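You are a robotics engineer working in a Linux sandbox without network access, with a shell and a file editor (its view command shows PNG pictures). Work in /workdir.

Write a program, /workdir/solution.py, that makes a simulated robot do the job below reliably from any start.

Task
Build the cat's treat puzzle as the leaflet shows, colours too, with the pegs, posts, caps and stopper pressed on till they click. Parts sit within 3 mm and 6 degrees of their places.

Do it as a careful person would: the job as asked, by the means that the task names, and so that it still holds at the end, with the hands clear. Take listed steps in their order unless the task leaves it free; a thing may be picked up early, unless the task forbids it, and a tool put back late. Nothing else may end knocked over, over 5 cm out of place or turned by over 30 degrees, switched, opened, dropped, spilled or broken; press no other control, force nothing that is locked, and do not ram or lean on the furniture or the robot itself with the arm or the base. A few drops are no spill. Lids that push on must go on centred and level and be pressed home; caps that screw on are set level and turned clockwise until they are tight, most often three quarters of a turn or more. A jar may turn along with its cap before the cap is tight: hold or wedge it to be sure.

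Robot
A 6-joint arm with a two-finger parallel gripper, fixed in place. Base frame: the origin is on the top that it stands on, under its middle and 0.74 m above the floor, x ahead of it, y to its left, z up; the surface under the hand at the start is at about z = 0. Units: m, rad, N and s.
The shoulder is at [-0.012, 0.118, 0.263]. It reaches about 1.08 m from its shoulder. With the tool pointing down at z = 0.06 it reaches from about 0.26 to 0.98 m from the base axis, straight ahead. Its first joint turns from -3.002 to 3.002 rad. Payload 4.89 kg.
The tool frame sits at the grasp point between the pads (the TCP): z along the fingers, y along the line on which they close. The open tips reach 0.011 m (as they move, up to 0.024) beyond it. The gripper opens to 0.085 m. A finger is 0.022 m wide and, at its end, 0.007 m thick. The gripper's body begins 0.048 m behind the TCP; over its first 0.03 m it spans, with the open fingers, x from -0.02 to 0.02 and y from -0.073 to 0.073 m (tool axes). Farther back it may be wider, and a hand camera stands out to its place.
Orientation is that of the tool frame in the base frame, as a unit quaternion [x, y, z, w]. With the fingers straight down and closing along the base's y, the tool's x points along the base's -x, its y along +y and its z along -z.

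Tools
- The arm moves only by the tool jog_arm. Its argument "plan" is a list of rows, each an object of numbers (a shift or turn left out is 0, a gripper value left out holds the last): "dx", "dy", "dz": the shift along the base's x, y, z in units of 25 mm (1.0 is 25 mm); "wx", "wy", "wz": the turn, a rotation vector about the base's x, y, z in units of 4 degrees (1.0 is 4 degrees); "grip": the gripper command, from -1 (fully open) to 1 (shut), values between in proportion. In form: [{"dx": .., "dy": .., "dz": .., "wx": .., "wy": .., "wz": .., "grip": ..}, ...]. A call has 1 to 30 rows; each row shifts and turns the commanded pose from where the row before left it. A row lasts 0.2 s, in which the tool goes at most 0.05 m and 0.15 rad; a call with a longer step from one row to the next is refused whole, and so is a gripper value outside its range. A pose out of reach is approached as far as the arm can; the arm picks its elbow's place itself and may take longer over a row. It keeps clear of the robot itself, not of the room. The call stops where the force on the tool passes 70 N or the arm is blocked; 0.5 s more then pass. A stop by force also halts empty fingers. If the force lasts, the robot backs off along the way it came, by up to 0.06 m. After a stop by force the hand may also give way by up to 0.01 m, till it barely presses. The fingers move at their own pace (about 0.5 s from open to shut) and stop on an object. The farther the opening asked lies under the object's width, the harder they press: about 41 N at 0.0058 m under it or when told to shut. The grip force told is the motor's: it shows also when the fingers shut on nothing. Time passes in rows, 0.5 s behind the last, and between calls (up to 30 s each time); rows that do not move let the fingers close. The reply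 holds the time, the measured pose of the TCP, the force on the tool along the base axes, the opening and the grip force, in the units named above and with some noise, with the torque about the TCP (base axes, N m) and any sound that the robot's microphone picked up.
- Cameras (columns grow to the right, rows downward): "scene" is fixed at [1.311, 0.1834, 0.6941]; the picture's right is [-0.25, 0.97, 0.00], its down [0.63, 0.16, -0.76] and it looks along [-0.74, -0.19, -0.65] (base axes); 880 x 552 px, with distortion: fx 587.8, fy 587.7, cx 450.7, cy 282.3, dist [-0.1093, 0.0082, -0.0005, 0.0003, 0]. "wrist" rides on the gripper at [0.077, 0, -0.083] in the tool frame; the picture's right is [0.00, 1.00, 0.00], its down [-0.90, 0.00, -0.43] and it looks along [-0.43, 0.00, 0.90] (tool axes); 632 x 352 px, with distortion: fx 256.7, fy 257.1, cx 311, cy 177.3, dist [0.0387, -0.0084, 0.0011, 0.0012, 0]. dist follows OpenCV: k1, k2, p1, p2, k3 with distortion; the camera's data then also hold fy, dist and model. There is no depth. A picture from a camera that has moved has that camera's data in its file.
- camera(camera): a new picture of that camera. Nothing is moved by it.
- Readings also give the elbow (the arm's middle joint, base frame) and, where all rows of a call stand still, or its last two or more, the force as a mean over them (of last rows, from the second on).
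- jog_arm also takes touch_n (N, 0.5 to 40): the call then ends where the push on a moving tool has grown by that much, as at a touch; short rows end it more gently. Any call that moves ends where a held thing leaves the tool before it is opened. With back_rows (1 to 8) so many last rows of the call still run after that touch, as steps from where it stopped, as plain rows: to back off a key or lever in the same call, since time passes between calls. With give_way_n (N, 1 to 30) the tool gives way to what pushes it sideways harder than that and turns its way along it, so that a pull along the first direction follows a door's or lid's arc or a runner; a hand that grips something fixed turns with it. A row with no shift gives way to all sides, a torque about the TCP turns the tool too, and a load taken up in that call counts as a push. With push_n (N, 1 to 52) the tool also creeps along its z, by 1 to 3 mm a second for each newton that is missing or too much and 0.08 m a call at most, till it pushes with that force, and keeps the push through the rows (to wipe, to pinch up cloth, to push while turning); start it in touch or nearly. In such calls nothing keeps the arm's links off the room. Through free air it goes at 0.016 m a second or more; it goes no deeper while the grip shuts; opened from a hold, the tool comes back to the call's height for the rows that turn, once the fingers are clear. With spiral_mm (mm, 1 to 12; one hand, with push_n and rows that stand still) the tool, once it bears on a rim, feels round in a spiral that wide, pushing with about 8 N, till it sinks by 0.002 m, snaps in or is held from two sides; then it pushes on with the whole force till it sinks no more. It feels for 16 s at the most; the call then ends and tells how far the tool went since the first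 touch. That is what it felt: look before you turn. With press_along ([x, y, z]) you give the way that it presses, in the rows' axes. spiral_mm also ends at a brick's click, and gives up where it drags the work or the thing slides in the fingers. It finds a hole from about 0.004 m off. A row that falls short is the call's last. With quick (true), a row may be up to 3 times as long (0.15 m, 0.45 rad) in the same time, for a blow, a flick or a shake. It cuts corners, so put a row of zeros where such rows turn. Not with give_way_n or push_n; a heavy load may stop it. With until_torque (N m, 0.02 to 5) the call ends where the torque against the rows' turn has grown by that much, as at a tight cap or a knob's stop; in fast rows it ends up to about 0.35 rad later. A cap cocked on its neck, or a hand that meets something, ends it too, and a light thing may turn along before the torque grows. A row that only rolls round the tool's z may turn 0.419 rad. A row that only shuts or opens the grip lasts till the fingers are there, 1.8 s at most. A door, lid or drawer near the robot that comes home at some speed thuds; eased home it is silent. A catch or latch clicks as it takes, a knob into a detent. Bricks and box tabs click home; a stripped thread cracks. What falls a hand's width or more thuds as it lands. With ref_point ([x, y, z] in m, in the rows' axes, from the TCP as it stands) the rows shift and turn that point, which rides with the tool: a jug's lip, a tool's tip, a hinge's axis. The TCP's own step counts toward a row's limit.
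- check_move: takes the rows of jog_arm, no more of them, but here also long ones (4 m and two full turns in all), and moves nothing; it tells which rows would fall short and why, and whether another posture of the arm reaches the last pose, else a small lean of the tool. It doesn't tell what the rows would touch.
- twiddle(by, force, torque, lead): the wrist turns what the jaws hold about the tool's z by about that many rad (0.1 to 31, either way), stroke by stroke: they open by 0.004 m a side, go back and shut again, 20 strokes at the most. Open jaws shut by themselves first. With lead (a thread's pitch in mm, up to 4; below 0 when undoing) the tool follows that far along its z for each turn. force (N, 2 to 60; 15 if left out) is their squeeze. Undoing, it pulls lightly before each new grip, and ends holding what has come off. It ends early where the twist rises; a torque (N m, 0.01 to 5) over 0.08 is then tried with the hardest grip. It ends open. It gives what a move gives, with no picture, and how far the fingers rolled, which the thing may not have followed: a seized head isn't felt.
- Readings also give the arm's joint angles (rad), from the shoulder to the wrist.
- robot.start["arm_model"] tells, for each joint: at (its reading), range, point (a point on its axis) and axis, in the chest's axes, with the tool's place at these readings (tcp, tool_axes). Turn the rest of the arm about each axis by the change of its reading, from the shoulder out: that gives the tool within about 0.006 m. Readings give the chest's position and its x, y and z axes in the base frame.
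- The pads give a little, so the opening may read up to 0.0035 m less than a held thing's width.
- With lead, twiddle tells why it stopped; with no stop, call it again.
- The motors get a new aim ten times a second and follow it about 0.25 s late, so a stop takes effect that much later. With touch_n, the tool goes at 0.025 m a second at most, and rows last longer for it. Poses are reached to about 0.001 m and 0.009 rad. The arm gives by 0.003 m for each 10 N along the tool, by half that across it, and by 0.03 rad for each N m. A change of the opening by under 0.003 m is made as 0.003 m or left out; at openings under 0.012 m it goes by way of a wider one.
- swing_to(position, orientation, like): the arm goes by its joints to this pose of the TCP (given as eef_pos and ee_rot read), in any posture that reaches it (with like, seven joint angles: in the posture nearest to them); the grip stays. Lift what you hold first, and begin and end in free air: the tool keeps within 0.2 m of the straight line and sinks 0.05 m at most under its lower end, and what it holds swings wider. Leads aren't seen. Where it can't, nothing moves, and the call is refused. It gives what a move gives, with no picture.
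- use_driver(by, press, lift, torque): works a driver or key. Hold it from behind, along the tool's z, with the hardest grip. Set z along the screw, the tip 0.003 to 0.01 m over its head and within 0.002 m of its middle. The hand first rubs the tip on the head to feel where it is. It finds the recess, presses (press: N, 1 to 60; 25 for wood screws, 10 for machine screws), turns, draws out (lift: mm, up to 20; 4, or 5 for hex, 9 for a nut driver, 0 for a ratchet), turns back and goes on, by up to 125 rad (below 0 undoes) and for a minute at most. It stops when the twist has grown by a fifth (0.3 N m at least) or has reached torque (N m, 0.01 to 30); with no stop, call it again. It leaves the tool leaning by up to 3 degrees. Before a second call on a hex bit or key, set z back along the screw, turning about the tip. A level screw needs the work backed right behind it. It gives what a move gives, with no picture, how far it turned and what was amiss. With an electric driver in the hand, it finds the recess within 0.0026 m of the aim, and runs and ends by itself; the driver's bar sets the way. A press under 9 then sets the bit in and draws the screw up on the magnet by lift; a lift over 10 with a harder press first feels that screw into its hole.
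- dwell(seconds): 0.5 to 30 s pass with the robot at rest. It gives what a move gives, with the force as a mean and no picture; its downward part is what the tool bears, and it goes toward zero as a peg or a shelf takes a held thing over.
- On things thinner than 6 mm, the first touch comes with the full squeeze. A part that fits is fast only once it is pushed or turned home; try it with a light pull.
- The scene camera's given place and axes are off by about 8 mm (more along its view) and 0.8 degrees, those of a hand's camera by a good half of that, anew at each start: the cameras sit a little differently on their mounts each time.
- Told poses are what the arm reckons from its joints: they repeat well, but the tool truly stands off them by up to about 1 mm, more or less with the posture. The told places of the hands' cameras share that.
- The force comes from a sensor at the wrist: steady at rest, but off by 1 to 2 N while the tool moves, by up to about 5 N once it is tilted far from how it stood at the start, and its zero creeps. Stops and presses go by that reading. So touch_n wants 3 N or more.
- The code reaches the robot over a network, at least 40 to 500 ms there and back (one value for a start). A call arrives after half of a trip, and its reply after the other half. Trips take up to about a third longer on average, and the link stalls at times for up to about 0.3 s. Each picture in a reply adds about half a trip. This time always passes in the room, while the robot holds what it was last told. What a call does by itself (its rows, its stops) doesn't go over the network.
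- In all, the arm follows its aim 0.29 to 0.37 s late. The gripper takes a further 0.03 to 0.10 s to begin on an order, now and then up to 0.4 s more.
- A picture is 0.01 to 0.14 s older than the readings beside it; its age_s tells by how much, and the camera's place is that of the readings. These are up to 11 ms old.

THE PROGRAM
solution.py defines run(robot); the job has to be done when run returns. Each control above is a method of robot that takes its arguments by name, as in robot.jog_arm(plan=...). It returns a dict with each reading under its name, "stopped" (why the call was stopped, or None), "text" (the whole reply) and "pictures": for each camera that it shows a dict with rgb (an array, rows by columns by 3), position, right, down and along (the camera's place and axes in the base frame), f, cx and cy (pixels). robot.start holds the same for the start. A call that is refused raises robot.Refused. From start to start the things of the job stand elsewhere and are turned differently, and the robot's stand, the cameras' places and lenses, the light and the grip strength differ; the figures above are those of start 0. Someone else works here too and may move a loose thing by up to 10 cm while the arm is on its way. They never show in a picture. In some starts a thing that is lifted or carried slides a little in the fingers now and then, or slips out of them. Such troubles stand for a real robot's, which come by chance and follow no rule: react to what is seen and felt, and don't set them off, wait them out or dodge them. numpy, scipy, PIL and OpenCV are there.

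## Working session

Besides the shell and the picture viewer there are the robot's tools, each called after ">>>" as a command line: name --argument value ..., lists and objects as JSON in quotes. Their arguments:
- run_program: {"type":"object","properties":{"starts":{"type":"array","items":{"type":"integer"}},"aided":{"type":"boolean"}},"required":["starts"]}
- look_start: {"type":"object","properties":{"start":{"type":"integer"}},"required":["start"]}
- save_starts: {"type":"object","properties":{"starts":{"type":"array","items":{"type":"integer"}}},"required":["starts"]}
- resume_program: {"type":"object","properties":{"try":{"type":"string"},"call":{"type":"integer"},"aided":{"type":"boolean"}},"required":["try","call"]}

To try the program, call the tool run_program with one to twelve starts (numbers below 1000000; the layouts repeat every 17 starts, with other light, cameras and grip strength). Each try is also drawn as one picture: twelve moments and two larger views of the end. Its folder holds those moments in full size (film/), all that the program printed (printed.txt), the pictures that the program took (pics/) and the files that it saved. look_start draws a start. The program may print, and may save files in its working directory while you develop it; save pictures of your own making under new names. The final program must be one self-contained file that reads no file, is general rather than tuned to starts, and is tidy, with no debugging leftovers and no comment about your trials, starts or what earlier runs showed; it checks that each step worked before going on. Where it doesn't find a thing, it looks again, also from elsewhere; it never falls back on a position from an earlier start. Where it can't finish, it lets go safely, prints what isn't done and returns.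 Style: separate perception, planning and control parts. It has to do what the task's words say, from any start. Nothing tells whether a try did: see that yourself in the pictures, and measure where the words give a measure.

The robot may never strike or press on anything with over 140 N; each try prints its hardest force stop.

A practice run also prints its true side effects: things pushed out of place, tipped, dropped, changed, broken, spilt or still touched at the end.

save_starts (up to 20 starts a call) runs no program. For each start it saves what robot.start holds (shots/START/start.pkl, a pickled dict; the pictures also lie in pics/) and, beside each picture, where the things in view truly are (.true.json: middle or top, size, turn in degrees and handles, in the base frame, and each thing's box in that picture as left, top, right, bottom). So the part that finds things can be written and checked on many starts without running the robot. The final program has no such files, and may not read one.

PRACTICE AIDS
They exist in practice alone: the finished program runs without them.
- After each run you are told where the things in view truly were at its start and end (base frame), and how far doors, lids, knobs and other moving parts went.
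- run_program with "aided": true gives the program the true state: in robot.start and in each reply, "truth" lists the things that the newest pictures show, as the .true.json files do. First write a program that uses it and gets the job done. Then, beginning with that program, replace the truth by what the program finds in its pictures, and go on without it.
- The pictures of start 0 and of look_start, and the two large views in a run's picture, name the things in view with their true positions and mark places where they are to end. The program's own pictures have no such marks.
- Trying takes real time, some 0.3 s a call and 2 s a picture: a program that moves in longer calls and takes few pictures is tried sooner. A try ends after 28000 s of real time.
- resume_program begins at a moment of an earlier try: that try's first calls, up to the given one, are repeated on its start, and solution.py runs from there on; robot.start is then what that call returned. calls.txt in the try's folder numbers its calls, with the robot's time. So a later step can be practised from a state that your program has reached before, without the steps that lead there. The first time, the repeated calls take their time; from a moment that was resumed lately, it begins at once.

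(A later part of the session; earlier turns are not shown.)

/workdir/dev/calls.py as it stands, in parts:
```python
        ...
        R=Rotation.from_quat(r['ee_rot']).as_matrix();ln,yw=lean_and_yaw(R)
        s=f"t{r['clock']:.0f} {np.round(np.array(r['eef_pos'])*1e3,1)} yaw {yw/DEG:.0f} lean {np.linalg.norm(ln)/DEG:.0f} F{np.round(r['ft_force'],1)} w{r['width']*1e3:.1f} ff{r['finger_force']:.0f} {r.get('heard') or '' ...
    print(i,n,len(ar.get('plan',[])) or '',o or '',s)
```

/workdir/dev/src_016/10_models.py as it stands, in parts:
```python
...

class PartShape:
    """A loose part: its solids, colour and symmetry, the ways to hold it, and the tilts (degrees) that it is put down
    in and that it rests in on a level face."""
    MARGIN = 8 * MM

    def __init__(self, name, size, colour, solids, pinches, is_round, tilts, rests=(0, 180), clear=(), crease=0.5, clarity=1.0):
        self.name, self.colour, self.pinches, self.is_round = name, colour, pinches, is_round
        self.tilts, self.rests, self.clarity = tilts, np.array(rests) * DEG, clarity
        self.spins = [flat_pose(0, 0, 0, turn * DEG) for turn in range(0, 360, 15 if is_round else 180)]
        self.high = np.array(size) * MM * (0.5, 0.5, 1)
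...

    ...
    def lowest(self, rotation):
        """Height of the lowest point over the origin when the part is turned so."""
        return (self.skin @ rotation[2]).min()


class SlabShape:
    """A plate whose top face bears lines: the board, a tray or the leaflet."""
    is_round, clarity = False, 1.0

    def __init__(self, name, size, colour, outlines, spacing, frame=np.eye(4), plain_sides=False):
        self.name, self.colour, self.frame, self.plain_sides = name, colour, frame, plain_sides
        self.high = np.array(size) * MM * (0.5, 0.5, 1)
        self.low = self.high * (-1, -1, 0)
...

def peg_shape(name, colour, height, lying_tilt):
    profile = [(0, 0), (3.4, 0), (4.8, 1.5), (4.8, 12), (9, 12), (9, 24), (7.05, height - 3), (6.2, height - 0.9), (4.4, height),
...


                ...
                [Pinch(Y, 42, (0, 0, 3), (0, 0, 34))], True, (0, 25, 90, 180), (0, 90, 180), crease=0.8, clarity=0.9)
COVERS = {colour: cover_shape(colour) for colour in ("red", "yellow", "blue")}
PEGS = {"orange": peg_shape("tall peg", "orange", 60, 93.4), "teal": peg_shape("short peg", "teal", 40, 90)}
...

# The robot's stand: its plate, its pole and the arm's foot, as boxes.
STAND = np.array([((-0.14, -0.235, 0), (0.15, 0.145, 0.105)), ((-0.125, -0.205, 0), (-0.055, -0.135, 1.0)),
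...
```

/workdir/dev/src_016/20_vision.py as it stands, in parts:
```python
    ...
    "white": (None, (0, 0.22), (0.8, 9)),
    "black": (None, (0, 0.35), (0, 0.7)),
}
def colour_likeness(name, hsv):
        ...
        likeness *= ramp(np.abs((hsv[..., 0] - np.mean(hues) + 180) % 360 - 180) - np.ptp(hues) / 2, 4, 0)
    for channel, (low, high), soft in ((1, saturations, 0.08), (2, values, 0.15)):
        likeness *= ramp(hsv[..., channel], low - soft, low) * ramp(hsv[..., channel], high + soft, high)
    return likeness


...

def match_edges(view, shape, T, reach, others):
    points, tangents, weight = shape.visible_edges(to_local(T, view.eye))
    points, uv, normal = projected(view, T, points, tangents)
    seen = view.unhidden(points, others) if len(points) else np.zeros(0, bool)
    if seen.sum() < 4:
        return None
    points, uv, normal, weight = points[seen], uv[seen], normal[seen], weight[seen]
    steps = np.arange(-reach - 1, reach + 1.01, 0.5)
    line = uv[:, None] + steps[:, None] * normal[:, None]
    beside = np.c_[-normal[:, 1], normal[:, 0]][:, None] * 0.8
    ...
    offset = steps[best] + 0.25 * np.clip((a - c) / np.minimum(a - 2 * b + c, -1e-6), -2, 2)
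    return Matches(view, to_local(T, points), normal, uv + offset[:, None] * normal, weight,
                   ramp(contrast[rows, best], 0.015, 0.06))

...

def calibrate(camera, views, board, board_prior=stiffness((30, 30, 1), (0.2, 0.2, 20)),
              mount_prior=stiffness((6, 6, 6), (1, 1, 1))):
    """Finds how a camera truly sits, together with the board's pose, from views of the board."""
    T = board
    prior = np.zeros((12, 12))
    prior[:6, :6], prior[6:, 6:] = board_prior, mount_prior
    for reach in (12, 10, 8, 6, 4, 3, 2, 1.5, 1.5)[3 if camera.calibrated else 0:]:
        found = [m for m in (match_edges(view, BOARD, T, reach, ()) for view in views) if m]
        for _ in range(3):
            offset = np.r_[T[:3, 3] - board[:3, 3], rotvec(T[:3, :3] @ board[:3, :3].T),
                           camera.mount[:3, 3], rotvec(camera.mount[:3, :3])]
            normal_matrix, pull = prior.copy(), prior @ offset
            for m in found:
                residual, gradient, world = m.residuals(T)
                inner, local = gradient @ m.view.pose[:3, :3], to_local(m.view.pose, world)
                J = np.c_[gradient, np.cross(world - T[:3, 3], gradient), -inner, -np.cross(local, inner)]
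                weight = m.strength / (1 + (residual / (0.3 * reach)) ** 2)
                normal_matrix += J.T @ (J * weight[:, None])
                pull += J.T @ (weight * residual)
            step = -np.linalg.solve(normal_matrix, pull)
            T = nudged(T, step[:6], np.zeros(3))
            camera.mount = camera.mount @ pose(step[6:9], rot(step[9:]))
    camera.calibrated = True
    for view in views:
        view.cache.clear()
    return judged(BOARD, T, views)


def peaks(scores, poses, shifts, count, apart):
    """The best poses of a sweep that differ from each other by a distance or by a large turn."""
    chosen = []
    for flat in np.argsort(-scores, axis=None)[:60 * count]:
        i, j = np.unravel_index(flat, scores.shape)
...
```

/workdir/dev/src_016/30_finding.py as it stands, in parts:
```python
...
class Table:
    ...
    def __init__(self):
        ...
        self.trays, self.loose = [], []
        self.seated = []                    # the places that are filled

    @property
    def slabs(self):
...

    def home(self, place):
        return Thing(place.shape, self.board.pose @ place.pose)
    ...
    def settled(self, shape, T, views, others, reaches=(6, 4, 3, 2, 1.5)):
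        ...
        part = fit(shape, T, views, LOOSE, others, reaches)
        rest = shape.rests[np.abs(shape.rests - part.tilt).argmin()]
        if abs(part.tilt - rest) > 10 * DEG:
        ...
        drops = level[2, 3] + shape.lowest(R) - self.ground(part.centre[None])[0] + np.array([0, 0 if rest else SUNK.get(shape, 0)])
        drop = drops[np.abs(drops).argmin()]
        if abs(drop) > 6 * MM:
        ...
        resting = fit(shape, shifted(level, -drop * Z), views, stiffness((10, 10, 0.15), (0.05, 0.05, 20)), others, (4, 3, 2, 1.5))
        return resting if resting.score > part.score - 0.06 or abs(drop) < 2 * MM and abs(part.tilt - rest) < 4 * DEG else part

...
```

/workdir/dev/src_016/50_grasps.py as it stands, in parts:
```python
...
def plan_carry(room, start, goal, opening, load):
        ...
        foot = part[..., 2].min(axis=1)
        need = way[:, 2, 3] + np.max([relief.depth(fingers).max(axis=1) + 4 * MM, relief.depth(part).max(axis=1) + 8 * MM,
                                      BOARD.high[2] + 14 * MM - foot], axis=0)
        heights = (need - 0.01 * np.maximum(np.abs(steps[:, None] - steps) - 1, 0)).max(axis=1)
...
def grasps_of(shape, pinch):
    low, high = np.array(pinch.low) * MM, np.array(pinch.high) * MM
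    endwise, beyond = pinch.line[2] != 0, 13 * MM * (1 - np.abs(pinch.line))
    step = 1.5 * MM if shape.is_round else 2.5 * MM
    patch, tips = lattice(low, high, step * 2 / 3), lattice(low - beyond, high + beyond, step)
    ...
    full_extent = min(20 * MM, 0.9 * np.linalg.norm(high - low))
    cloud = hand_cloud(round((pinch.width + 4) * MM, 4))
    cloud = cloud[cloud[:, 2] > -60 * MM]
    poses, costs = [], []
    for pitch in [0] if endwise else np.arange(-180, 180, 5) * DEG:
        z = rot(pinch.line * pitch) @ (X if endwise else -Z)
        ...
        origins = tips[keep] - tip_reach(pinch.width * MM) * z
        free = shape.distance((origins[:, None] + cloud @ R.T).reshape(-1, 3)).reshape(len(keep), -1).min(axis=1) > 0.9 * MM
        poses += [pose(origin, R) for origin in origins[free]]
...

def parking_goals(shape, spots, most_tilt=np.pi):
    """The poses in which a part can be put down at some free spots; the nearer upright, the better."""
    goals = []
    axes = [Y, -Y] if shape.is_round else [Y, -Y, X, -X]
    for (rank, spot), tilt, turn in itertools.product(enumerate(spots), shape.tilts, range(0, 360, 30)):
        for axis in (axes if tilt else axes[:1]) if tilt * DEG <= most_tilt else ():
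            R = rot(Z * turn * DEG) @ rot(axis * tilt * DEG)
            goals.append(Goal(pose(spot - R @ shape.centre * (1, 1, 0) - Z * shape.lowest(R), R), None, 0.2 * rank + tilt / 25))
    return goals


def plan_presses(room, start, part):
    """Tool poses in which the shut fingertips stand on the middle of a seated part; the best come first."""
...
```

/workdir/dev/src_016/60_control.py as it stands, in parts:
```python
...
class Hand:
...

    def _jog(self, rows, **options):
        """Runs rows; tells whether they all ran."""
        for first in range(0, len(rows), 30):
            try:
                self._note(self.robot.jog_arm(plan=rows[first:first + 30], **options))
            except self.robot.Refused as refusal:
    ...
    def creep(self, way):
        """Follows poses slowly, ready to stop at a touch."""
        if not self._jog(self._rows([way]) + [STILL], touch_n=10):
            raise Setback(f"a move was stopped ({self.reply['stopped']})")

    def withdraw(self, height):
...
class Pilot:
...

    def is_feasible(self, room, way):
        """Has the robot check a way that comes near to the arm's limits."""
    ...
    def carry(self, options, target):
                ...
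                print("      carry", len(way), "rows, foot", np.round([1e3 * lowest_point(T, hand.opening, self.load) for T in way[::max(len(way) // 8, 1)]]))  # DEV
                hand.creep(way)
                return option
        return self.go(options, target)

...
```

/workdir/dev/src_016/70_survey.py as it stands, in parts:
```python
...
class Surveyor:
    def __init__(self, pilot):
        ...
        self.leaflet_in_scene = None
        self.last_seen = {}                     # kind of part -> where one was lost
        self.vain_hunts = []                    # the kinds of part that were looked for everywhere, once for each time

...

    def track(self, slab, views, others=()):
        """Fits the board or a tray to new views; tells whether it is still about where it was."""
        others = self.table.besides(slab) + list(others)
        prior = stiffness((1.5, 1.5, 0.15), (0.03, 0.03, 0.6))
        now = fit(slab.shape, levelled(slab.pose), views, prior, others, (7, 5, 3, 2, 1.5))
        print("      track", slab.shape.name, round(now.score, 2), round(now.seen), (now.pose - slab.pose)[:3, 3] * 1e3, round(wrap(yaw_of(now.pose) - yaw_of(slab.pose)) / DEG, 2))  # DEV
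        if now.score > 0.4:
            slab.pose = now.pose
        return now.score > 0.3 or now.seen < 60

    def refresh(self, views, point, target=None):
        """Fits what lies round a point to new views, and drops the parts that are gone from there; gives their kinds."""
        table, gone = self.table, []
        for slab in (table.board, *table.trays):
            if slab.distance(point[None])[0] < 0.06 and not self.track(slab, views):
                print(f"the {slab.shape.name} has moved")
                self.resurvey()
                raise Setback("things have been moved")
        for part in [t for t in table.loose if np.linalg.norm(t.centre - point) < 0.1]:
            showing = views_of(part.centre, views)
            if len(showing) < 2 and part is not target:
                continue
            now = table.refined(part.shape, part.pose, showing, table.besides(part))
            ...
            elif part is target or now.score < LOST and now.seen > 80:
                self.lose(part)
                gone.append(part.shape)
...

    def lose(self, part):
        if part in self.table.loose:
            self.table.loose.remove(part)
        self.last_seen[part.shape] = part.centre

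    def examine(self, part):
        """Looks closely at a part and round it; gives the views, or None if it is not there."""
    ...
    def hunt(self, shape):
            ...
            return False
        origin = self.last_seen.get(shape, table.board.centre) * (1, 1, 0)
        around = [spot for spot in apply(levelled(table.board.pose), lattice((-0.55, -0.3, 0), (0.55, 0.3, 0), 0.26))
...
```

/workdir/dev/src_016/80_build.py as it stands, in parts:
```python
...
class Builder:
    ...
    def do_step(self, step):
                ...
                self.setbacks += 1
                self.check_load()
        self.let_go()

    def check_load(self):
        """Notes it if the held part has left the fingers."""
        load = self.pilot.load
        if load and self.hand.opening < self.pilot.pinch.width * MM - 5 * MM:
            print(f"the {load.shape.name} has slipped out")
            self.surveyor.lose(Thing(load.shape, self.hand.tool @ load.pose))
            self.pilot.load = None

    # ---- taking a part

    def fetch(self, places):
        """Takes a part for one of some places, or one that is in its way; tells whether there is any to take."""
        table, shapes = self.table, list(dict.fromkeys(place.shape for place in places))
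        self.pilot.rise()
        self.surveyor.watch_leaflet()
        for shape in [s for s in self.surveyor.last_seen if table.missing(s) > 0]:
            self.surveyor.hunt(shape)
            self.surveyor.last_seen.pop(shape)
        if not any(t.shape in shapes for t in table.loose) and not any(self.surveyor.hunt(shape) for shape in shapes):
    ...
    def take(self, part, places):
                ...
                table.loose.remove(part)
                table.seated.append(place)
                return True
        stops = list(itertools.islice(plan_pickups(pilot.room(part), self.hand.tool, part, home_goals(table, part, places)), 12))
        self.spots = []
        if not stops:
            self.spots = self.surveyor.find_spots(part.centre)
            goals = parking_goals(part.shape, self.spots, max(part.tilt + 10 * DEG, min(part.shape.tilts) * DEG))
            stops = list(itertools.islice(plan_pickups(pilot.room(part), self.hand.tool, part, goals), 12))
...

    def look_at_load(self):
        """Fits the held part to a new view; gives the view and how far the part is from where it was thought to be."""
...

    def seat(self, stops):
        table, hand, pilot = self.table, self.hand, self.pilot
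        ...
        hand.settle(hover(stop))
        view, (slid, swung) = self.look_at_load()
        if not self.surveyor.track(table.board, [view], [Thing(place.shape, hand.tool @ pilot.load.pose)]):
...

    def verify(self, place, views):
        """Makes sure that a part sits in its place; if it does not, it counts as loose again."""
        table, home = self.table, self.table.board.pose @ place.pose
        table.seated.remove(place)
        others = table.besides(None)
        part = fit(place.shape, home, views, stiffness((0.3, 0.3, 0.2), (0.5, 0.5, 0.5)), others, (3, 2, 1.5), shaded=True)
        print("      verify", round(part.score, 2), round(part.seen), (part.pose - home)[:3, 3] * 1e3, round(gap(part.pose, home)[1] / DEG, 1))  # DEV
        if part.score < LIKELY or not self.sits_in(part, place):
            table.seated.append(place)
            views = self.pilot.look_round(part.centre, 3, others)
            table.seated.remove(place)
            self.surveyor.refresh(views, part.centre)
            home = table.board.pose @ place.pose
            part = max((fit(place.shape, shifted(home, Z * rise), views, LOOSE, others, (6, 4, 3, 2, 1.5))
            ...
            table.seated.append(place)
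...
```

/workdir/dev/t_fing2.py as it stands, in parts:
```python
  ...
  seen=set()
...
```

```bash
cd /workdir && cat > /tmp/e1.py <<'EOF'
exec(open('/workdir/dev/sub.py').read())
M='10_models.py'
# --- shapes: ways to put down, rests, cap, fence and peg pinches
between(M,'class PartShape:','        self.spins =','''class PartShape:
    """A loose part: its solids, colour and symmetry, the ways to hold it and to put it down, and for a round one the
    tilts (degrees) in which it rests on a level face."""
    MARGIN = 8 * MM

    def __init__(self, name, size, colour, solids, pinches, put_downs, rests=None, clear=(), crease=0.5, clarity=1.0):
        self.name, self.colour, self.pinches, self.put_downs = name, colour, pinches, put_downs
        self.rests, self.is_round, self.clarity = rests, rests is not None, clarity
''')
sub(M,"range(0, 360, 15 if is_round else 180)]","range(0, 360, 15 if self.is_round else 180)]")
sub(M,'''        return (self.skin @ rotation[2]).min()
''','''        return (self.skin @ rotation[2]).min()

    def nearest_rest(self, up):
        """Of the part's own directions that point up when it rests on a level face, the one nearest to a given one."""
        if self.is_round:
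            ups = [unit(up * (1, 1, 0) + 1e-9 * X) * np.sin(tilt * DEG) + Z * np.cos(tilt * DEG) for tilt in self.rests]
        else:
            ups = [X, Y, Z, -X, -Y, -Z]
        return max(ups, key=up.dot)
''')
between(M,'def peg_shape(','COVERS = {','''def tilted(axis, *degrees, extra=0.0):
    """Ways to put a part down, tilted about an axis of its own, with costs that favour those nearer upright."""
    return [(rot(sign * axis * tilt * DEG), extra + (tilt / 45) ** 2) for tilt in degrees for sign in ((1, -1) if tilt else (1,))]


def peg_shape(name, colour, height, lying_tilt):
    profile = [(0, 0), (3.4, 0), (4.8, 1.5), (4.8, 12), (9, 12), (9, 24), (7.05, height - 3), (6.2, height - 0.9), (4.4, height),
               (0, height)]
    pinches = [Pinch(Y, 18, (0, 0, 13), (0, 0, height - 4))]
    for skew, way in itertools.product(np.array([0, 11, -11, 21, -21]) * DEG, (1, -1)):
        radii, heights = np.array(profile).T * [[abs(np.sin(skew))], [np.cos(skew)]]
        aside = max(3, height / 2 * abs(np.sin(skew)) - 3)
        pinches.append(Pinch(way * rot(X * skew) @ Z, round((heights + radii).max() - (heights - radii).min(), 1),
                             (-3, -aside, height / 2), (3, aside, height / 2), 1 + 8 * abs(skew)))
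    return PartShape(name, (18, 18, height), colour, [Lathe(profile)], pinches, tilted(Y, 90), (0, lying_tilt))


def cover_shape(colour):
    profile = [(0, 0), (17.2, 0), (17.2, 7), (22, 7), (22, 11.2), (21.2, 12), (7, 12), (7, 24.8), (5.8, 26), (0, 26)]
    pinches = [Pinch(Y, 14, (0, 0, 13), (0, 0, 25)), Pinch(Y, 44, (0, 0, 7), (0, 0, 12), 2.5)]
    return PartShape(colour + " cover", (44, 44, 26), colour, [Lathe(profile)], pinches, tilted(Y, 0, 25, 50, 135, 180), (0, 180))


def post_shape():
    outline = [(-10, 0), (10, 0), (10, 14), (15, 14), (15, 90), (4.5, 90), (4.5, 72), (-4.5, 72), (-4.5, 90), (-15, 90),
               (-15, 14), (-10, 14)]
    pinches = [Pinch(X, 12, (0, -15, 45), (0, 15, 74)), Pinch(Y, 30, (-6, 0, 45), (6, 0, 85), 1.0)]
    return PartShape("post", (12, 30, 90), None, [Prism(outline, -6, 6, ACROSS_X)], pinches, tilted(Y, 0, 90) + tilted(X, 90), crease=0.7)


def tube_shape():
    axle = [(0, 15), (6, 15), (6, 28), (3.5, 28), (3.5, 41), (0, 41)]
    solids = [Lathe([(0, 0), (16, 0), (16, 8), (0, 8)]), Lathe([(13, 40), (16.2, 40), (16.2, 52), (13, 52)])]
    solids += [Lathe(axle, flat_pose(0, 0, 46 * MM, turn) @ ACROSS_X) for turn in (0, np.pi)]
    wall = Lathe([(13, 8), (16, 8), (16, 64), (13, 64)])
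    pinches = [Pinch(Y, 32.4, (0, 0, 38), (0, 0, 63)), Pinch(X, 32.4, (0, 0, 2), (0, 0, 34), 2.0),
               Pinch(X, 32.4, (0, 0, 54), (0, 0, 63), 2.0)]
    return PartShape("tube", (82, 33, 64), "white", solids, pinches, tilted(X, 0, 90) + tilted(X, 15, extra=1) + tilted(Y, 15, extra=1),
                     clear=[wall], crease=0.7, clarity=0.8)


def cap_shape():
    outline = [(9.25, 17.25), (8.25, 18.25), (-8.25, 18.25), (-9.25, 17.25)]
    block = Prism(outline + [(-x, -y) for x, y in outline], 0, 12.6, pocket=Prism(rectangle(12.6, 30.6), -9, 10))
    pinches = [Pinch(Y, 37, (-9.5, 0, 0), (9.5, 0, 13)), Pinch(X, 19, (0, -18.5, 0), (0, 18.5, 13), 1.5)]
    return PartShape("cap", (19, 37, 13.4), "black", [block], pinches, tilted(Y, 0, 25, 90, 180) + tilted(X, 25) + tilted(X, 90, extra=5),
                     crease=0.3)


def fence_shape():
    crest = [(x, 36 + 4 * np.cos(x * 3 * np.pi / 64)) for x in np.linspace(64, -64, 25)]
    outline = [(-64, 12), (-50, 12), (-50, 0), (50, 0), (50, 12), (64, 12)] + crest
    pinches = [Pinch(Y, 12, (-30, 0, 13), (30, 0, 36))]
    pinches += [Pinch(way * Z, 40, (x - 5, -6, 20), (x + 5, 6, 20), 1.5) for x in (-42.7, 0, 42.7) for way in (1, -1)]
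    return PartShape("fence", (128, 12, 40), "green", [Prism(outline, -6, 6, ACROSS_Y)], pinches, tilted(Y, 0, 90) + tilted(X, 90, extra=10))


POST, TUBE, CAP, FENCE = post_shape(), tube_shape(), cap_shape(), fence_shape()
STOPPER = PartShape("stopper", (32, 32, 17), "purple",
                    [Lathe([(0, 0), (12.6, 0), (12.6, 7), (16, 7), (16, 15.8), (14.8, 17), (0, 17)])],
                    [Pinch(Y, 32, (0, 0, 7), (0, 0, 16))], tilted(Y, 0, 25, 50, 70, 180), (0, 180))
CUP = PartShape("cup", (42, 42, 34), None, [Lathe([(0, 0), (20.7, 0), (21, 34), (18.3, 34), (18.3, 3), (0, 3)])],
                [Pinch(Y, 42, (0, 0, 3), (0, 0, 34))], tilted(Y, 0, 25, 90, 180), (0, 90, 180), crease=0.8, clarity=0.9)
''')
F='30_finding.py'
between(F,"        rest = shape.rests[np.abs","        drop = drops[",'''        up = part.pose[2, :3]
        rest = shape.nearest_rest(up)
        if angle_between(up, rest) > 10 * DEG:
            return part
        R = part.pose[:3, :3] @ swing(rest, up)
        level = pose(part.centre - R @ shape.centre, R)
        drops = level[2, 3] + shape.lowest(R) - self.ground(part.centre[None])[0] + np.array([0, SUNK.get(shape, 0) * (rest[2] > 0.9)])
''')
sub(F,"abs(part.tilt - rest) < 4 * DEG else part","angle_between(up, rest) < 4 * DEG else part")
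G='50_grasps.py'
between(G,'def parking_goals(','def plan_presses','''def parking_goals(shape, spots, most_tilt=np.pi):
    """The poses in which a part can be put down at some free spots: its least tilted ones, and others up to a tilt."""
    tilts = np.array([angle_between(R[2], Z) for R, _ in shape.put_downs])
    goals = []
    for k, (rank, spot), turn in itertools.product(np.flatnonzero(tilts <= max(most_tilt, tilts.min() + DEG)), enumerate(spots), range(0, 360, 30)):
        R = rot(Z * turn * DEG) @ shape.put_downs[k][0]
        goals.append(Goal(pose(spot - R @ shape.centre * (1, 1, 0) - Z * shape.lowest(R), R), None, 0.2 * rank + shape.put_downs[k][1]))
    return goals


''')
sub('80_build.py',"max(part.tilt + 10 * DEG, min(part.shape.tilts) * DEG))","part.tilt + 10 * DEG)")
between(G,"    endwise, beyond =","    step = 1.5",'''    endwise, beyond = abs(pinch.line[2]) > 0.5, 13 * MM * (np.abs(pinch.line) < 0.5)
''')
sub(G,"cloud = hand_cloud(round((pinch.width + 4) * MM, 4))","cloud = hand_cloud(round((pinch.width + 5) * MM, 4))")
sub(G,"for pitch in [0] if endwise else np.arange(-180, 180, 5) * DEG:","for pitch in [0] if endwise and shape.is_round else np.arange(-180, 180, 5) * DEG:")
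sub(G,".min(axis=1) > 0.9 * MM",".min(axis=1) > 1.9 * MM")
# --- black
V='20_vision.py'
sub(V,'''"black": (None, (0, 0.35), (0, 0.7)),''','''"black": (None, (0, 0.2), (0, 1.1)),''')
sub(V,'''4, 0)
    for channel''','''4, 0)
    if name == "black":                 # unlike the green table in shade
        likeness *= ramp(hsv[..., 1] * ramp(np.abs(hsv[..., 0] - 140), 55, 35), 0.09, 0.05)
    for channel''')
EOF
python /tmp/e1.py && export OMP_NUM_THREADS=1 && cat > /tmp/t.py <<'EOF'
exec(open('/workdir/dev/lib.py').read())
for s in KIT:
    for p in s.pinches:
        t=time.time();g=grasps_of(s,p)
        print(s.name,p.line,p.width,len(g.poses),'min cost %.2f'%g.costs.min() if len(g.poses) else None,'%.1fs'%(time.time()-t))
EOF
python /tmp/t.py
```

```text
post [1. 0. 0.] 12 15063 min cost 0.00 2.5s
post [0. 1. 0.] 30 12072 min cost 1.00 1.6s
tube [0. 1. 0.] 32.4 4130 min cost 0.00 0.6s
tube [1. 0. 0.] 32.4 3485 min cost 2.30 0.6s
tube [1. 0. 0.] 32.4 306 min cost 2.00 0.3s
cap [0. 1. 0.] 37 8746 min cost 0.00 0.8s
cap [1. 0. 0.] 19 14276 min cost 1.50 1.3s
stopper [0. 1. 0.] 32 9402 min cost 0.00 0.8s
cup [0. 1. 0.] 42 17248 min cost 0.00 1.5s
fence [0. 1. 0.] 12 16466 min cost 0.00 3.4s
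fence [0. 0. 1.] 40 5735 min cost 4.49 0.7s
fence [-0. -0. -1.] 40 5735 min cost 4.49 0.7s
fence [0. 0. 1.] 40 4402 min cost 2.42 0.7s
fence [-0. -0. -1.] 40 4402 min cost 2.42 0.7s
fence [0. 0. 1.] 40 5735 min cost 4.79 0.7s
fence [-0. -0. -1.] 40 5735 min cost 4.79 0.7s
red cover [0. 1. 0.] 14 844 min cost 0.97 0.9s
red cover [0. 1. 0.] 44 9040 min cost 2.50 0.9s
yellow cover [0. 1. 0.] 14 844 min cost 0.97 1.0s
yellow cover [0. 1. 0.] 44 9040 min cost 2.50 0.8s
blue cover [0. 1. 0.] 14 844 min cost 0.97 1.1s
blue cover [0. 1. 0.] 44 9040 min cost 2.50 0.9s
tall peg [0. 1. 0.] 18 20993 min cost 0.00 2.7s
tall peg [0. 0. 1.] 60.0 198 min cost 1.00 0.0s
tall peg [ 0.  0. -1.] 60.0 198 min cost 1.00 0.0s
tall peg [ 0.   -0.19  0.98] 60.4 96 min cost 2.54 0.0s
tall peg [ 0.    0.19 -0.98] 60.4 96 min cost 2.54 0.0s
tall peg [0.   0.19 0.98] 60.4 96 min cost 2.54 0.0s
tall peg [ 0.   -0.19 -0.98] 60.4 96 min cost 2.54 0.0s
tall peg [ 0.   -0.36  0.93] 58.8 34 min cost 3.93 0.0s
tall peg [ 0.    0.36 -0.93] 58.8 34 min cost 3.93 0.0s
tall peg [0.   0.36 0.93] 58.8 34 min cost 3.93 0.0s
tall peg [ 0.   -0.36 -0.93] 58.8 34 min cost 3.93 0.0s
short peg [0. 1. 0.] 18 13272 min cost 0.00 1.4s
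short peg [0. 0. 1.] 40.0 198 min cost 1.00 0.0s
short peg [ 0.  0. -1.] 40.0 198 min cost 1.00 0.0s
short peg [ 0.   -0.19  0.98] 40.8 73 min cost 2.54 0.0s
short peg [ 0.    0.19 -0.98] 40.8 73 min cost 2.54 0.0s
short peg [0.   0.19 0.98] 40.8 73 min cost 2.54 0.0s
short peg [ 0.   -0.19 -0.98] 40.8 73 min cost 2.54 0.0s
short peg [ 0.   -0.36  0.93] 40.1 48 min cost 3.93 0.0s
short peg [ 0.    0.36 -0.93] 40.1 48 min cost 3.93 0.0s
short peg [0.   0.36 0.93] 40.1 48 min cost 3.93 0.0s
short peg [ 0.   -0.36 -0.93] 40.1 48 min cost 3.93 0.0s
```

```bash
cd /workdir && cat > /tmp/e2.py <<'EOF'
exec(open('/workdir/dev/sub.py').read())
V='20_vision.py'
between(V,"def match_edges(","    steps = np.arange(-reach - 1",'''def match_edges(view, shape, T, reach, others):
    points, tangents, weight = shape.visible_edges(to_local(T, view.eye))
    seen = view.unhidden(apply(T, points), others) if len(points) else np.zeros(0, bool)
    return match_points(view, T, points[seen], tangents[seen], weight[seen], reach) if seen.sum() > 3 else None


def match_points(view, T, points, tangents, weight, reach):
    _, uv, normal = projected(view, T, points, tangents)
''')
sub(V,"return Matches(view, to_local(T, points), normal, uv + offset[:, None] * normal, weight,\n                   ramp(contrast[rows, best], 0.015, 0.06))",
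 "return Matches(view, points, normal, uv + offset[:, None] * normal, weight, ramp(contrast[rows, best], 0.015, 0.06))")
between(V,"def calibrate(","def peaks(",'''def calibrate(camera, views, board, board_prior=stiffness((30, 30, 1), (0.2, 0.2, 20)),
              mount_prior=stiffness((6, 6, 6), (1, 1, 1))):
    """Finds how the wrist camera truly sits, together with the board's pose, from views of the board and at last also
    from the pads that show in them."""
    T = board
    prior = np.zeros((12, 12))
    prior[:6, :6], prior[6:, 6:] = board_prior, mount_prior
    for reach in (6, 4, 3, 4, 3, 2, 1.5, 1.5) if camera.calibrated else (12, 10, 8, 6, 4, 3, 2, 1.5, 1.5):
        found = [(m, False) for m in (match_edges(view, BOARD, T, reach, ()) for view in views) if m]
        if camera.calibrated and reach < 5:
            found += [(match_points(view, view.tool, *pad_edges(view.opening), reach), True) for view in views]
        for _ in range(3):
            offset = np.r_[T[:3, 3] - board[:3, 3], rotvec(T[:3, :3] @ board[:3, :3].T),
                           camera.mount[:3, 3], rotvec(camera.mount[:3, :3])]
            normal_matrix, pull = prior.copy(), prior @ offset
            for m, on_hand in found:
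                residual, gradient, world = m.residuals(m.view.tool if on_hand else T)
                inner, local = gradient @ m.view.pose[:3, :3], to_local(m.view.pose, world)
                J = np.c_[np.c_[gradient, np.cross(world - T[:3, 3], gradient)] * (not on_hand), -inner, -np.cross(local, inner)]
                weight = m.weight * m.strength / (1 + (residual / (0.3 * reach)) ** 2)
                normal_matrix += J.T @ (J * weight[:, None])
                pull += J.T @ (weight * residual)
            step = -np.linalg.solve(normal_matrix, pull)
            T = nudged(T, step[:6], np.zeros(3))
            camera.mount = camera.mount @ pose(step[6:9], rot(step[9:]))
    camera.calibrated = True
    for view in views:
        view.cache.clear()
    return judged(BOARD, T, views)


''')
sub('10_models.py','''# The robot's stand:''','''def pad_edges(opening):
    """Points, directions and weights of the edges of the open pads that the wrist camera sees against the table."""
    w, tip = opening / MM / 2 + 0.2, tip_reach(opening) / MM
    lines = [([(-11, w, tip - back) for back in range(3, 30, 3)], Z), ([(x, w, tip) for x in range(-8, 9, 2)], X),
             ([(9.7, w + out, tip - 0.9) for out in np.arange(1.5, 6, 0.75)], Y)]
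    points = np.array([np.multiply(p, (1, side, 1)) for line, _ in lines for p in line for side in (1, -1)]) * MM
    return points, np.array([along for line, along in lines for _ in line * 2]), np.full(len(points), 4.0)


# The robot's stand:''')
EOF
python /tmp/e2.py && export OMP_NUM_THREADS=1 && cat > dev/t_fing3.py <<'EOF'
exec(open('/workdir/dev/lib.py').read())
_pe=pad_edges
exec(open('/workdir/dev/t_fing2.py').read().split("def pad_edges")[0].replace("exec(open('/workdir/dev/lib.py').read())",""))
seen=set()
for run_ in sorted(glob.glob('runs/016_*'))+sorted(glob.glob('runs/015_*')):
    s=run_.split('start')[1]
    if s in seen: continue
    r=calib_set(run_)
    if not r: continue
    seen.add(s);cam,V,B=r
    b0=calibrate(cam,V[:4],B);m0=cam.mount.copy();out=[]
    for w in (1e-6,1,4):
        def pad_edges(o):
            p,t,ww=_pe(o);return p,t,ww*w/4
        cam.mount=m0.copy();b=calibrate(cam,V,levelled(b0.pose))
        ms=[match_points(v,v.tool,*_pe(v.opening),3) for v in V];res=np.array([m.residuals(m.view.tool)[0] for m in ms]);st=np.array([m.strength for m in ms])
        g=np.r_[np.tile([0,1],9),np.tile([2,3],9),np.tile([4,5],6)]
        tipcam=to_local(V[0].pose,apply(V[0].tool,(0,0,.02)))
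        out.append('%.3f %s %s'%(b.score,np.round([np.median(res[:,g==k]) for k in range(6)],1),np.round(tipcam[:2]*1e3,1)))
    print(s,' | '.join(out),flush=True)
EOF
python dev/t_fing3.py
```

```text
0 0.957 [-0.5 -0.2 -0.5 -0.7  1.   1.3] [ 0.2 21.1] | 0.956 [ 0.4  0.3 -0.2  0.1  0.2  0.9] [-0.  21.3] | 0.955 [ 0.4  0.1 -0.3  0.1  0.   0.7] [-0.  21.4]
1 0.941 [-0.7  0.5 -2.6  1.9 -0.6 -0.5] [ 1.5 25.5] | 0.934 [ 0.2 -0.2 -0.2  0.4  0.5  0.2] [ 1.2 25.3] | 0.931 [ 0.1 -0.2 -0.   0.2  0.9  0.6] [ 1.3 25.2]
10 0.933 [ 1.2  1.1 -1.2  2.6 -1.7 -1.2] [-0.7 27.4] | 0.929 [ 0.4 -0.  -0.7  0.4 -0.   0.6] [-0.3 27. ] | 0.926 [ 0.4 -0.1 -0.5  0.3  0.2  0.5] [-0.3 27. ]
13 0.961 [-0.2  1.7 -1.3  2.2 -0.1  0. ] [-1.9 29.9] | 0.953 [-0.2  0.4 -0.5  1.   0.5  0.1] [-1.7 30. ] | 0.942 [-0.1 -0.2 -0.1  0.4  0.7 -0. ] [-1.7 30.1]
15 0.900 [ 0.6  0.2 -0.5  1.2 -0.7 -0.5] [-4.5 29.4] | 0.899 [ 0.2 -0.2 -0.4  0.2  0.1  0.3] [-4.3 29.1] | 0.899 [ 0.2 -0.2 -0.3  0.2  0.2  0.4] [-4.3 29.1]
16 0.865 [-0.5 -0.6 -0.4 -0.6  1.8  1.7] [ 2.8 24. ] | 0.863 [-0.  -0.5 -0.8  0.4  0.5  0.6] [ 2.7 24.5] | 0.860 [ 0.2 -0.5 -0.5  0.4  0.6  0.5] [ 2.6 24.5]
2 0.904 [ 1.5  1.3  0.4 -0.2  0.  -0.7] [-3.3 25.6] | 0.897 [ 0.  -0.6 -0.4  0.3  0.7 -0.5] [-2.3 25.6] | 0.894 [ 0.  -0.4 -0.2  0.2  0.2  0. ] [-2.3 25.5]
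7 0.892 [-1.1 -1.4 -1.2 -1.1  0.5  0.1] [-1.  27.2] | 0.892 [ 0.1 -0.4 -0.4  0.   0.2  0.2] [-1.5 27.2] | 0.891 [ 0.1 -0.4 -0.4  0.1  0.2  0.1] [-1.5 27.3]
12 0.928 [ 0.  -0.6  0.1 -0.4  1.1  1.4] [-0.2 26.4] | 0.927 [ 0.  -0.4 -0.4  0.4  0.6  0.6] [-0.3 26.5] | 0.925 [-0.1 -0.4 -0.6  0.3  0.5  0.5] [-0.2 26.6]
3 0.922 [-0.1 -0.3 -1.1  0.6 -0.7  0. ] [-1.1 24.5] | 0.921 [ 0.5 -0.1 -0.3  0.3 -0.5  0.5] [-1.2 24.5] | 0.918 [ 0.5 -0.  -0.1  0.2 -0.1  0.6] [-1.2 24.4]
4 0.953 [-0.3 -0.9 -0.8  1.3 -1.7 -1.5] [-0.3 25.1] | 0.945 [ 0.5 -0.1 -1.5  0.6 -0.5  0.3] [-0.6 24.7] | 0.937 [ 1.   0.1 -0.8  0.4 -0.4  0.8] [-0.7 24.6]
5 0.958 [ 0.5  1.4 -1.4 -0.4 -1.1 -1. ] [-6.1 24.1] | 0.952 [ 0.  -0.1 -0.8  0.3  0.2  0.7] [-5.7 23.8] | 0.949 [ 0.3 -0.2 -0.6  0.2  0.2  0.6] [-5.7 23.8]
9 0.948 [ 0.7  0.9 -0.8  0.7 -1.3 -0.6] [ 0.1 22.7] | 0.945 [ 0.5 -0.3 -1.4  1.2 -0.8 -0.4] [ 0.4 22.7] | 0.939 [ 0.  -0.7 -1.2  0.3  0.   0.1] [ 0.5 22.4]
```

```bash
cd /workdir && grep -h "load " runs/016_*/trace.txt runs/015_*/trace.txt | python3 -c "
import sys,re,numpy as np
v=[]
for l in sys.stdin:
    m=re.search(r'load ([\d.]+) \[(.*?)\] \| swung ([\d.]+) \[(.*?)\] ([-\d.]+)',l)
    if m:
        d=np.array(m.group(2).split(),float)
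        if np.linalg.norm(d)>2.5: print(l.strip()[:120])
        v.append(np.linalg.norm(d))
print(len(v),np.percentile(v,[50,75,90,95]))
" | tail -40; grep -h "track board" runs/016_*/trace.txt | awk '{print $4}' | sort -n | awk '{a[NR]=$1} END{print NR, a[1],a[int(NR*.01)],a[int(NR*.03)],a[int(NR*.1)],a[int(NR*.5)]}'; grep -h "track tray" runs/016_*/trace.txt | awk '{print $4}' | sort -n | awk '{a[NR]=$1} END{print NR, a[1],a[int(NR*.01)],a[int(NR*.03)],a[int(NR*.1)],a[int(NR*.5)]}'
```

```text
[846]       load 0.53 [ 3.47  0.33 22.28] | swung 0.32 [0.01 0.04 0.08] 2.0 128
[470]       load 0.63 [0.52 0.02 3.51] | swung 0.7 [0.39 0.12 5.2 ] -2.3 113
[221]       load 0.36 [-1.23  0.02 -3.55] | swung 0.47 [-4.71  0.02  4.7 ] -38.9 70
[688]       load 0.29 [-1.49  0.1  -7.65] | swung 0.26 [-0.48  0.12  1.18] -4.7 61
[720]       load 0.24 [ 0.46 -0.03  2.46] | swung 0.28 [-0.16  0.04  6.22] -20.3 54
[515]       load 0.44 [ 0.65 -0.57  2.88] | swung 0.42 [-0.01 -0.5   0.02] -0.3 90
262 [0.50546844 0.82617997 1.27351707 1.59231054]
238 0.24 0.39 0.51 0.6 0.74
249 0.51 0.51 0.53 0.6 0.78
```

```bash
cd /workdir && export OMP_NUM_THREADS=1 && cat > /tmp/t.py <<'EOF'
exec(open('/workdir/dev/lib.py').read())
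import re
for run_ in sorted(glob.glob('runs/016_*')):
    L=load_log(run_);out=[]
    for i,(n,a,r) in enumerate(L):
        if n=='jog_arm' and a.get('touch_n')==10 and isinstance(r,dict):
            j=i-1
            while 'ft_force' not in L[j][2]: j-=1
            d=np.subtract(r['ft_force'],L[j][2]['ft_force']);out.append((len(a['plan']),np.linalg.norm(d),r['clock']-L[j][2]['clock']))
    out=np.array(out);print(run_,len(out),'rows',out[:,0].mean().round(1),'dF',np.percentile(out[:,1],[50,90,100]),'t',out[:,2].sum())
    del L
EOF
python /tmp/t.py
```

```text
runs/016_start0 37 rows 20.2 dF [0.68 1.3  2.49] t 275.90000000000066
runs/016_start1 40 rows 20.2 dF [1.02 1.53 3.12] t 305.09999999999945
runs/016_start10 41 rows 21.0 dF [0.78 1.27 3.26] t 292.9000000000001
runs/016_start13 37 rows 21.6 dF [0.57 1.24 1.86] t 284.0000000000001
runs/016_start15 77 rows 21.4 dF [0.87 1.4  2.26] t 605.3999999999987
runs/016_start16 55 rows 23.7 dF [0.58 1.71 3.12] t 482.00000000000006
runs/016_start2 43 rows 20.3 dF [0.94 2.83 4.85] t 327.6000000000001
runs/016_start7 47 rows 21.3 dF [0.99 3.16 4.19] t 342.09999999999957
```

```bash
cd /workdir && cat > /tmp/e3.py <<'EOF'
exec(open('/workdir/dev/sub.py').read())
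sub('10_models.py',"np.full(len(points), 4.0)","np.full(len(points), 2.0)")
C='60_control.py'
sub(C,'''    def _jog(self, rows, **options):
        """Runs rows; tells whether they all ran."""
        for first in range(0, len(rows), 30):
            try:
                self._note(self.robot.jog_arm(plan=rows[first:first + 30], **options))''','''    def _jog(self, rows, per_call=30, **options):
        """Runs rows; tells whether they all ran."""
        for first in range(0, len(rows), per_call):
            try:
                self._note(self.robot.jog_arm(plan=rows[first:first + per_call], **options))''')
sub(C,'''        """Follows poses slowly, ready to stop at a touch."""
        if not self._jog(self._rows([way]) + [STILL], touch_n=10):
            raise Setback(f"a move was stopped ({self.reply['stopped']})")
''','''        """Follows poses slowly, ready to stop at a light touch; tells whether it got through. The calls are short since
        the force's zero drifts as the hand tilts."""
        return self._jog(self._rows([way]) + [STILL], 12, touch_n=4.5)
''')
sub(C,'''                hand.creep(way)
                return option
''','''                if hand.creep(way):
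                    return option
                print("      bump", hand.reply["stopped"], hand.force)  # DEV
                hand.withdraw(0.03)
                self.look_at_load()
                raise Setback("the carried part met something")
''')
sub(C,'''    def is_feasible(self''','''    def check_load(self):
        """Notes it if the held part has left the fingers."""
        if self.load and self.hand.opening < self.pinch.width * MM - 5 * MM:
            print(f"the {self.load.shape.name} has slipped out")
            self.table.lose(Thing(self.load.shape, self.hand.tool @ self.load.pose))
            self.load = None

    def look_at_load(self):
        """Fits the held part to a new view; gives the view and how far the part is from where it was thought to be."""
        view = self.hand.wrist_view()
        self.check_load()
        if not self.load:
            raise Setback("the hand is empty")
        before, now = self.load, fit_load(self.load, view)
        self.load = now if now.score > LOST else before
        return view, (np.linalg.norm(self.load.centre - before.centre), gap(self.load.pose, before.pose)[1])

    def is_feasible(self''')
B='80_build.py'
between(B,"    def check_load(self):","    # ---- taking a part","")
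between(B,"    def look_at_load(self):","    def seat(self","")
import re
s=open('/workdir/src/'+B).read()
s=s.replace("self.check_load()","self.pilot.check_load()").replace("self.look_at_load()","pilot.look_at_load()").replace("self.surveyor.lose(","self.table.lose(").replace("self.surveyor.last_seen","table.last_seen")
open('/workdir/src/'+B,'w').write(s)
S='70_survey.py'
between(S,"    def lose(self, part):","    def examine(","")
sub(S,"        self.last_seen = {}                     # kind of part -> where one was lost\n","")
sub(S,"self.lose(part)","table.lose(part)")
sub(S,"self.last_seen.get","table.last_seen.get")
F='30_finding.py'
sub(F,'''        self.seated = []                    # the places that are filled
''','''        self.seated = []                    # the places that are filled
        self.last_seen = {}                 # kind of part -> where one was lost
''')
sub(F,'''    def home(self, place):''','''    def lose(self, part):
        if part in self.loose:
            self.loose.remove(part)
        self.last_seen[part.shape] = part.centre

    def home(self, place):''')
between(S,"    def track(self","    def refresh(",'''    def track(self, slab, views, others=()):
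        """Fits the board or a tray to new views; tells whether it is still about where it was."""
        others, before = self.table.besides(slab) + list(others), levelled(slab.pose)
        prior = stiffness((1.5, 1.5, 0.15), (0.03, 0.03, 0.6))
        now = fit(slab.shape, before, views, prior, others, (7, 5, 3, 2, 1.5))
        print("      track", slab.shape.name, round(now.score, 2), round(now.seen), (now.pose - slab.pose)[:3, 3] * 1e3, round(wrap(yaw_of(now.pose) - yaw_of(slab.pose)) / DEG, 2))  # DEV
        if now.score < 0.5 and now.seen > 30:
            for view in views:
                view.disregard([], [])
            turned, shifts = [before @ flat_pose(0, 0, 0, turn * DEG) for turn in range(-8, 9)], square_grid(0.03, 0.002)
            guesses = peaks(sweep(slab.shape, turned, shifts, views, 2.5), turned, shifts, 4, 0.004)
            far = max((fit(slab.shape, T, views, prior, others) for _, T in guesses), key=lambda t: t.evidence)
            print("      wide track", round(far.score, 2), round(far.seen), (far.pose - slab.pose)[:3, 3] * 1e3, round(wrap(yaw_of(far.pose) - yaw_of(slab.pose)) / DEG, 2))  # DEV
            if far.score > max(now.score + 0.15, 0.5):
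                for part in [t for t in self.table.loose if slab.distance(t.centre[None] * (1, 1, 0))[0] < MM]:
                    part.pose = far.pose @ inverse(before) @ part.pose
                now = far
        if now.score > 0.4:
            slab.pose = now.pose
        return now.score > 0.35 or now.seen < 60

''')
sub('50_grasps.py',"relief.depth(part).max(axis=1) + 8 * MM,\n                                      BOARD.high[2] + 14 * MM - foot]","relief.depth(part).max(axis=1) + 14 * MM,\n                                      BOARD.high[2] + 20 * MM - foot]")
between(B,"    def verify(self","        if part.score > LOST and self.sits_in",'''    def verify(self, place, views):
        """Makes sure that a part sits in its place; if it does not, it counts as loose again."""
        table, home = self.table, self.table.board.pose @ place.pose
        others = [t for t in table.besides(None) if not np.allclose(t.pose, home)]

        def best_fit(views):
            return max((fit(place.shape, shifted(home, Z * rise), views, LOOSE, others, (6, 4, 3, 2, 1.5))
                        for rise in (0, place.depth * MM / 2, place.depth * MM)), key=lambda t: t.score)

        part = best_fit(views) if len(views) > 2 else \\
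            fit(place.shape, home, views, stiffness((0.3, 0.3, 0.2), (0.5, 0.5, 0.5)), others, (3, 2, 1.5), shaded=True)
        print("      verify", place.shape.name, len(views), round(part.score, 2), round(part.seen), (part.pose - home)[:3, 3] * 1e3, round(gap(part.pose, home)[1] / DEG, 1))  # DEV
        if part.score < LIKELY or not self.sits_in(part, place):
            views = self.pilot.look_round(part.centre, 3, others)
            self.surveyor.refresh(views, part.centre)
            home = table.board.pose @ place.pose
            part = best_fit(views)
            print("      verify again", round(part.score, 2), round(part.seen), (part.pose - home)[:3, 3] * 1e3, round(gap(part.pose, home)[1] / DEG, 1))  # DEV
''')
sub(B,'''            table.seated.append(place)
            return
        self.latched.discard(place)
''','''            return
        table.seated.remove(place)
        self.latched.discard(place)
''')
EOF
python /tmp/e3.py && sh dev/build.sh && python -m pyflakes solution.py 2>&1 | head; grep -h "verify" runs/016_*/trace.txt | awk '$3!="again"{print $3}' | sort -n | awk '{a[NR]=$1} END{print NR, a[1],a[int(NR*.01)],a[int(NR*.03)],a[int(NR*.1)],a[int(NR*.5)]}'; grep "verify" runs/016_start15/trace.txt | tail -22
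```

```text
2606 solution.py
python3.13: No module named pyflakes
125 0.12 0.12 0.43 0.59 0.77
[734]       verify 0.72 89 [ 0.   -0.34 -0.02] 0.1
[764]       verify 0.7 88 [-0.36 -0.37 -0.01] 0.1
[794]       verify 0.71 86 [ 0.18 -0.01 -0.07] 0.3
[821]       verify 0.86 126 [ 0.09 -0.23 -0.03] 0.4
[862]       verify 0.6 132 [-0.05  0.04  0.05] 0.3
[1182]       verify 0.73 350 [ 0.63 -0.22 -0.03] 0.6
[1182]       verify 0.79 352 [-0.05  0.18  0.03] 0.2
[1182]       verify 0.72 352 [ 0.34  0.41 -0.15] 0.3
[1182]       verify 0.84 490 [ 0.38 -0.09 -0.42] 0.5
[1182]       verify 0.41 507 [0.01 0.61 0.22] 0.8
[1188]       verify again 0.65 394 [4.74 5.21 5.92] 6.4
[1630]       verify 0.81 154 [-0.03  0.17 -0.03] 0.2
[1730]       verify 0.72 350 [ 0.64 -0.13 -0.02] 0.5
[1730]       verify 0.77 352 [-0.08  0.28 -0.03] 0.1
[1730]       verify 0.71 353 [ 0.31  0.49 -0.1 ] 0.3
[1730]       verify 0.87 533 [ 0.26  0.14 -0.36] 0.5
[1730]       verify 0.84 503 [ 0.14 -0.07 -0.43] 0.1
[2245]       verify 0.73 350 [ 0.67 -0.25 -0.05] 0.5
[2245]       verify 0.79 350 [-0.04  0.13  0.02] 0.2
[2245]       verify 0.73 353 [ 0.39  0.45 -0.14] 0.3
[2245]       verify 0.87 490 [ 0.26  0.14 -0.31] 0.5
[2245]       verify 0.83 504 [ 0.2  -0.12 -0.4 ] 0.1
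```

```bash
cd /workdir && export OMP_NUM_THREADS=1 && cat > dev/t_rand.py <<'EOF'
exec(open('/workdir/dev/t_cap.py').read().split("def cases")[0])
rng=np.random.default_rng(int(sys.argv[1]));N=int(sys.argv[2]);names=sys.argv[3:]
SH=shapes()
RESTS={'post':[rot(Y*np.pi/2),rot(Y*np.pi/2),rot(X*np.pi/2)],'tube':[rot(X*np.pi/2)@rot(Z*a*DEG) for a in (0,17)],'cap':[np.eye(3),rot(Y*np.pi),rot(Y*np.pi/2)],
 'stopper':[np.eye(3),rot(Y*np.pi),rot(Y*65*DEG)],'cup':[np.eye(3),rot(Y*np.pi),rot(Y*np.pi/2)],'red cover':[np.eye(3),rot(Y*np.pi),rot(Y*135*DEG)],
 'fence':[rot(X*np.pi/2),rot(-X*np.pi/2),np.eye(3)],'tall peg':[rot(Y*93.4*DEG)],'short peg':[rot(Y*np.pi/2)]}
runs=[r for r in sorted(glob.glob('runs/016_*')) if '15' not in r[-2:]]
ST={r:pickle.load(open(r+'/states.pkl','rb')) for r in runs}
r0=load_log('runs/013_start7')[0][2];arm=Arm(r0['arm_model'],np.array(r0['chest position']))
for name in names:
    shape=SH[name];res=[]
    while len(res)<N:
        run_=runs[rng.integers(len(runs))];sts=[s for s in ST[run_] if s['tag']=='after' and s['part'][0]==name]
        if not sts: continue
        st=sts[rng.integers(len(sts))];tb=table_from(st)
        own=[t for t in tb.loose if t.shape is shape and np.allclose(t.pose,st['part'][1])]
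        if not own: continue
        tb.loose.remove(own[0])
        todo=[p for p in tb.places if p.shape is shape and p not in tb.seated]
        goal=tb.home(todo[rng.integers(len(todo))]).centre
        for _ in range(50):
            c=own[0].centre+rng.uniform(0,1)*(goal-own[0].centre)+rng.normal(0,.035,3)
            R=rot(Z*rng.uniform(0,7))@RESTS[name][rng.integers(len(RESTS[name]))]
            g=tb.ground(c[None])[0];part=Thing(shape,pose(np.r_[c[:2],g]-R@shape.centre*(1,1,0)-Z*shape.lowest(R),R));sk=apply(part.pose,shape.skin)
            if min(t.distance(sk+Z*.001).min() for t in tb.parts+tb.slabs)>0: break
        else: continue
        room=Room(arm,tb.parts+tb.slabs);t0=time.time();chain=[];cur=part
        for hop in range(4):
            s=next(plan_pickups(room,st['tool'],cur,home_goals(tb,cur,todo)),None)
            if s: chain.append('home(%.1f)'%s.cost);break
            spots=[]
            for tr in sorted(tb.trays,key=lambda t:np.linalg.norm(t.centre-cur.centre)):
                P=apply(tr.pose, lattice(TRAY.high * (-1, -1, 1) + (0.045, 0.045, 0), TRAY.high - (0.045, 0.045, 0), 0.01))
                rm=np.min([t.distance(P + 0.02 * Z) for t in tb.parts]+[np.full(len(P),.1)],axis=0);ch=[]
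                for k in np.argsort(-rm):
                    if rm[k]>.035 and all(np.linalg.norm(P[k]-q)>.05 for q in ch): ch.append(P[k])
                spots+=ch[:3] if len(spots)<2 else []
            s=next(plan_pickups(room,st['tool'],cur,parking_goals(shape,spots,cur.tilt+10*DEG)),None)
            if not s: chain.append('NONE');break
            T=s.goal.pose;up=T[2,:3];rest=shape.nearest_rest(up);chain.append('park %d w%g (%.1f)'%(round(angle_between(up,Z)/DEG),s.pinch.width,s.cost))
            if name in('cap','cup','tube') or angle_between(up,Z)<60*DEG: T=pose(T[:3,3],T[:3,:3]@swing(rest,up));T[2,3]=.018-shape.lowest(T[:3,:3])
            cur=Thing(shape,T)
        res.append(chain)
        if not chain[-1].startswith('home') or os.environ.get('ALL'): print(name,run_[-2:],'tilt',round(part.tilt/DEG),'at',to_local(tb.board.pose,part.centre)*1e3,chain,'%.0fs'%(time.time()-t0),flush=True)
    print('==',name,'ok',sum(c[-1].startswith('home') for c in res),'of',N,'hops',np.bincount([len(c) for c in res]),flush=True)
EOF
(timeout 560 python dev/t_rand.py 1 24 "tall peg" "short peg" cup "red cover" > /tmp/r1.txt 2>&1 &) ; timeout 560 python dev/t_rand.py 1 14 fence cap post tube stopper > /tmp/r2.txt 2>&1; cat /tmp/r1.txt /tmp/r2.txt
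```

```text
Traceback (most recent call last):
  File "/workdir/dev/t_rand.py", line 9, in <module>
    r0=load_log('runs/013_start7')[0][2];arm=Arm(r0['arm_model'],np.array(r0['chest position']))
       ~~~~~~~~^^^^^^^^^^^^^^^^^^^
  File "<string>", line 23, in load_log
FileNotFoundError: [Errno 2] No such file or directory: 'runs/013_start7/log.pkl'
Traceback (most recent call last):
  File "/workdir/dev/t_rand.py", line 9, in <module>
    r0=load_log('runs/013_start7')[0][2];arm=Arm(r0['arm_model'],np.array(r0['chest position']))
       ~~~~~~~~^^^^^^^^^^^^^^^^^^^
  File "<string>", line 23, in load_log
FileNotFoundError: [Errno 2] No such file or directory: 'runs/013_start7/log.pkl'
```

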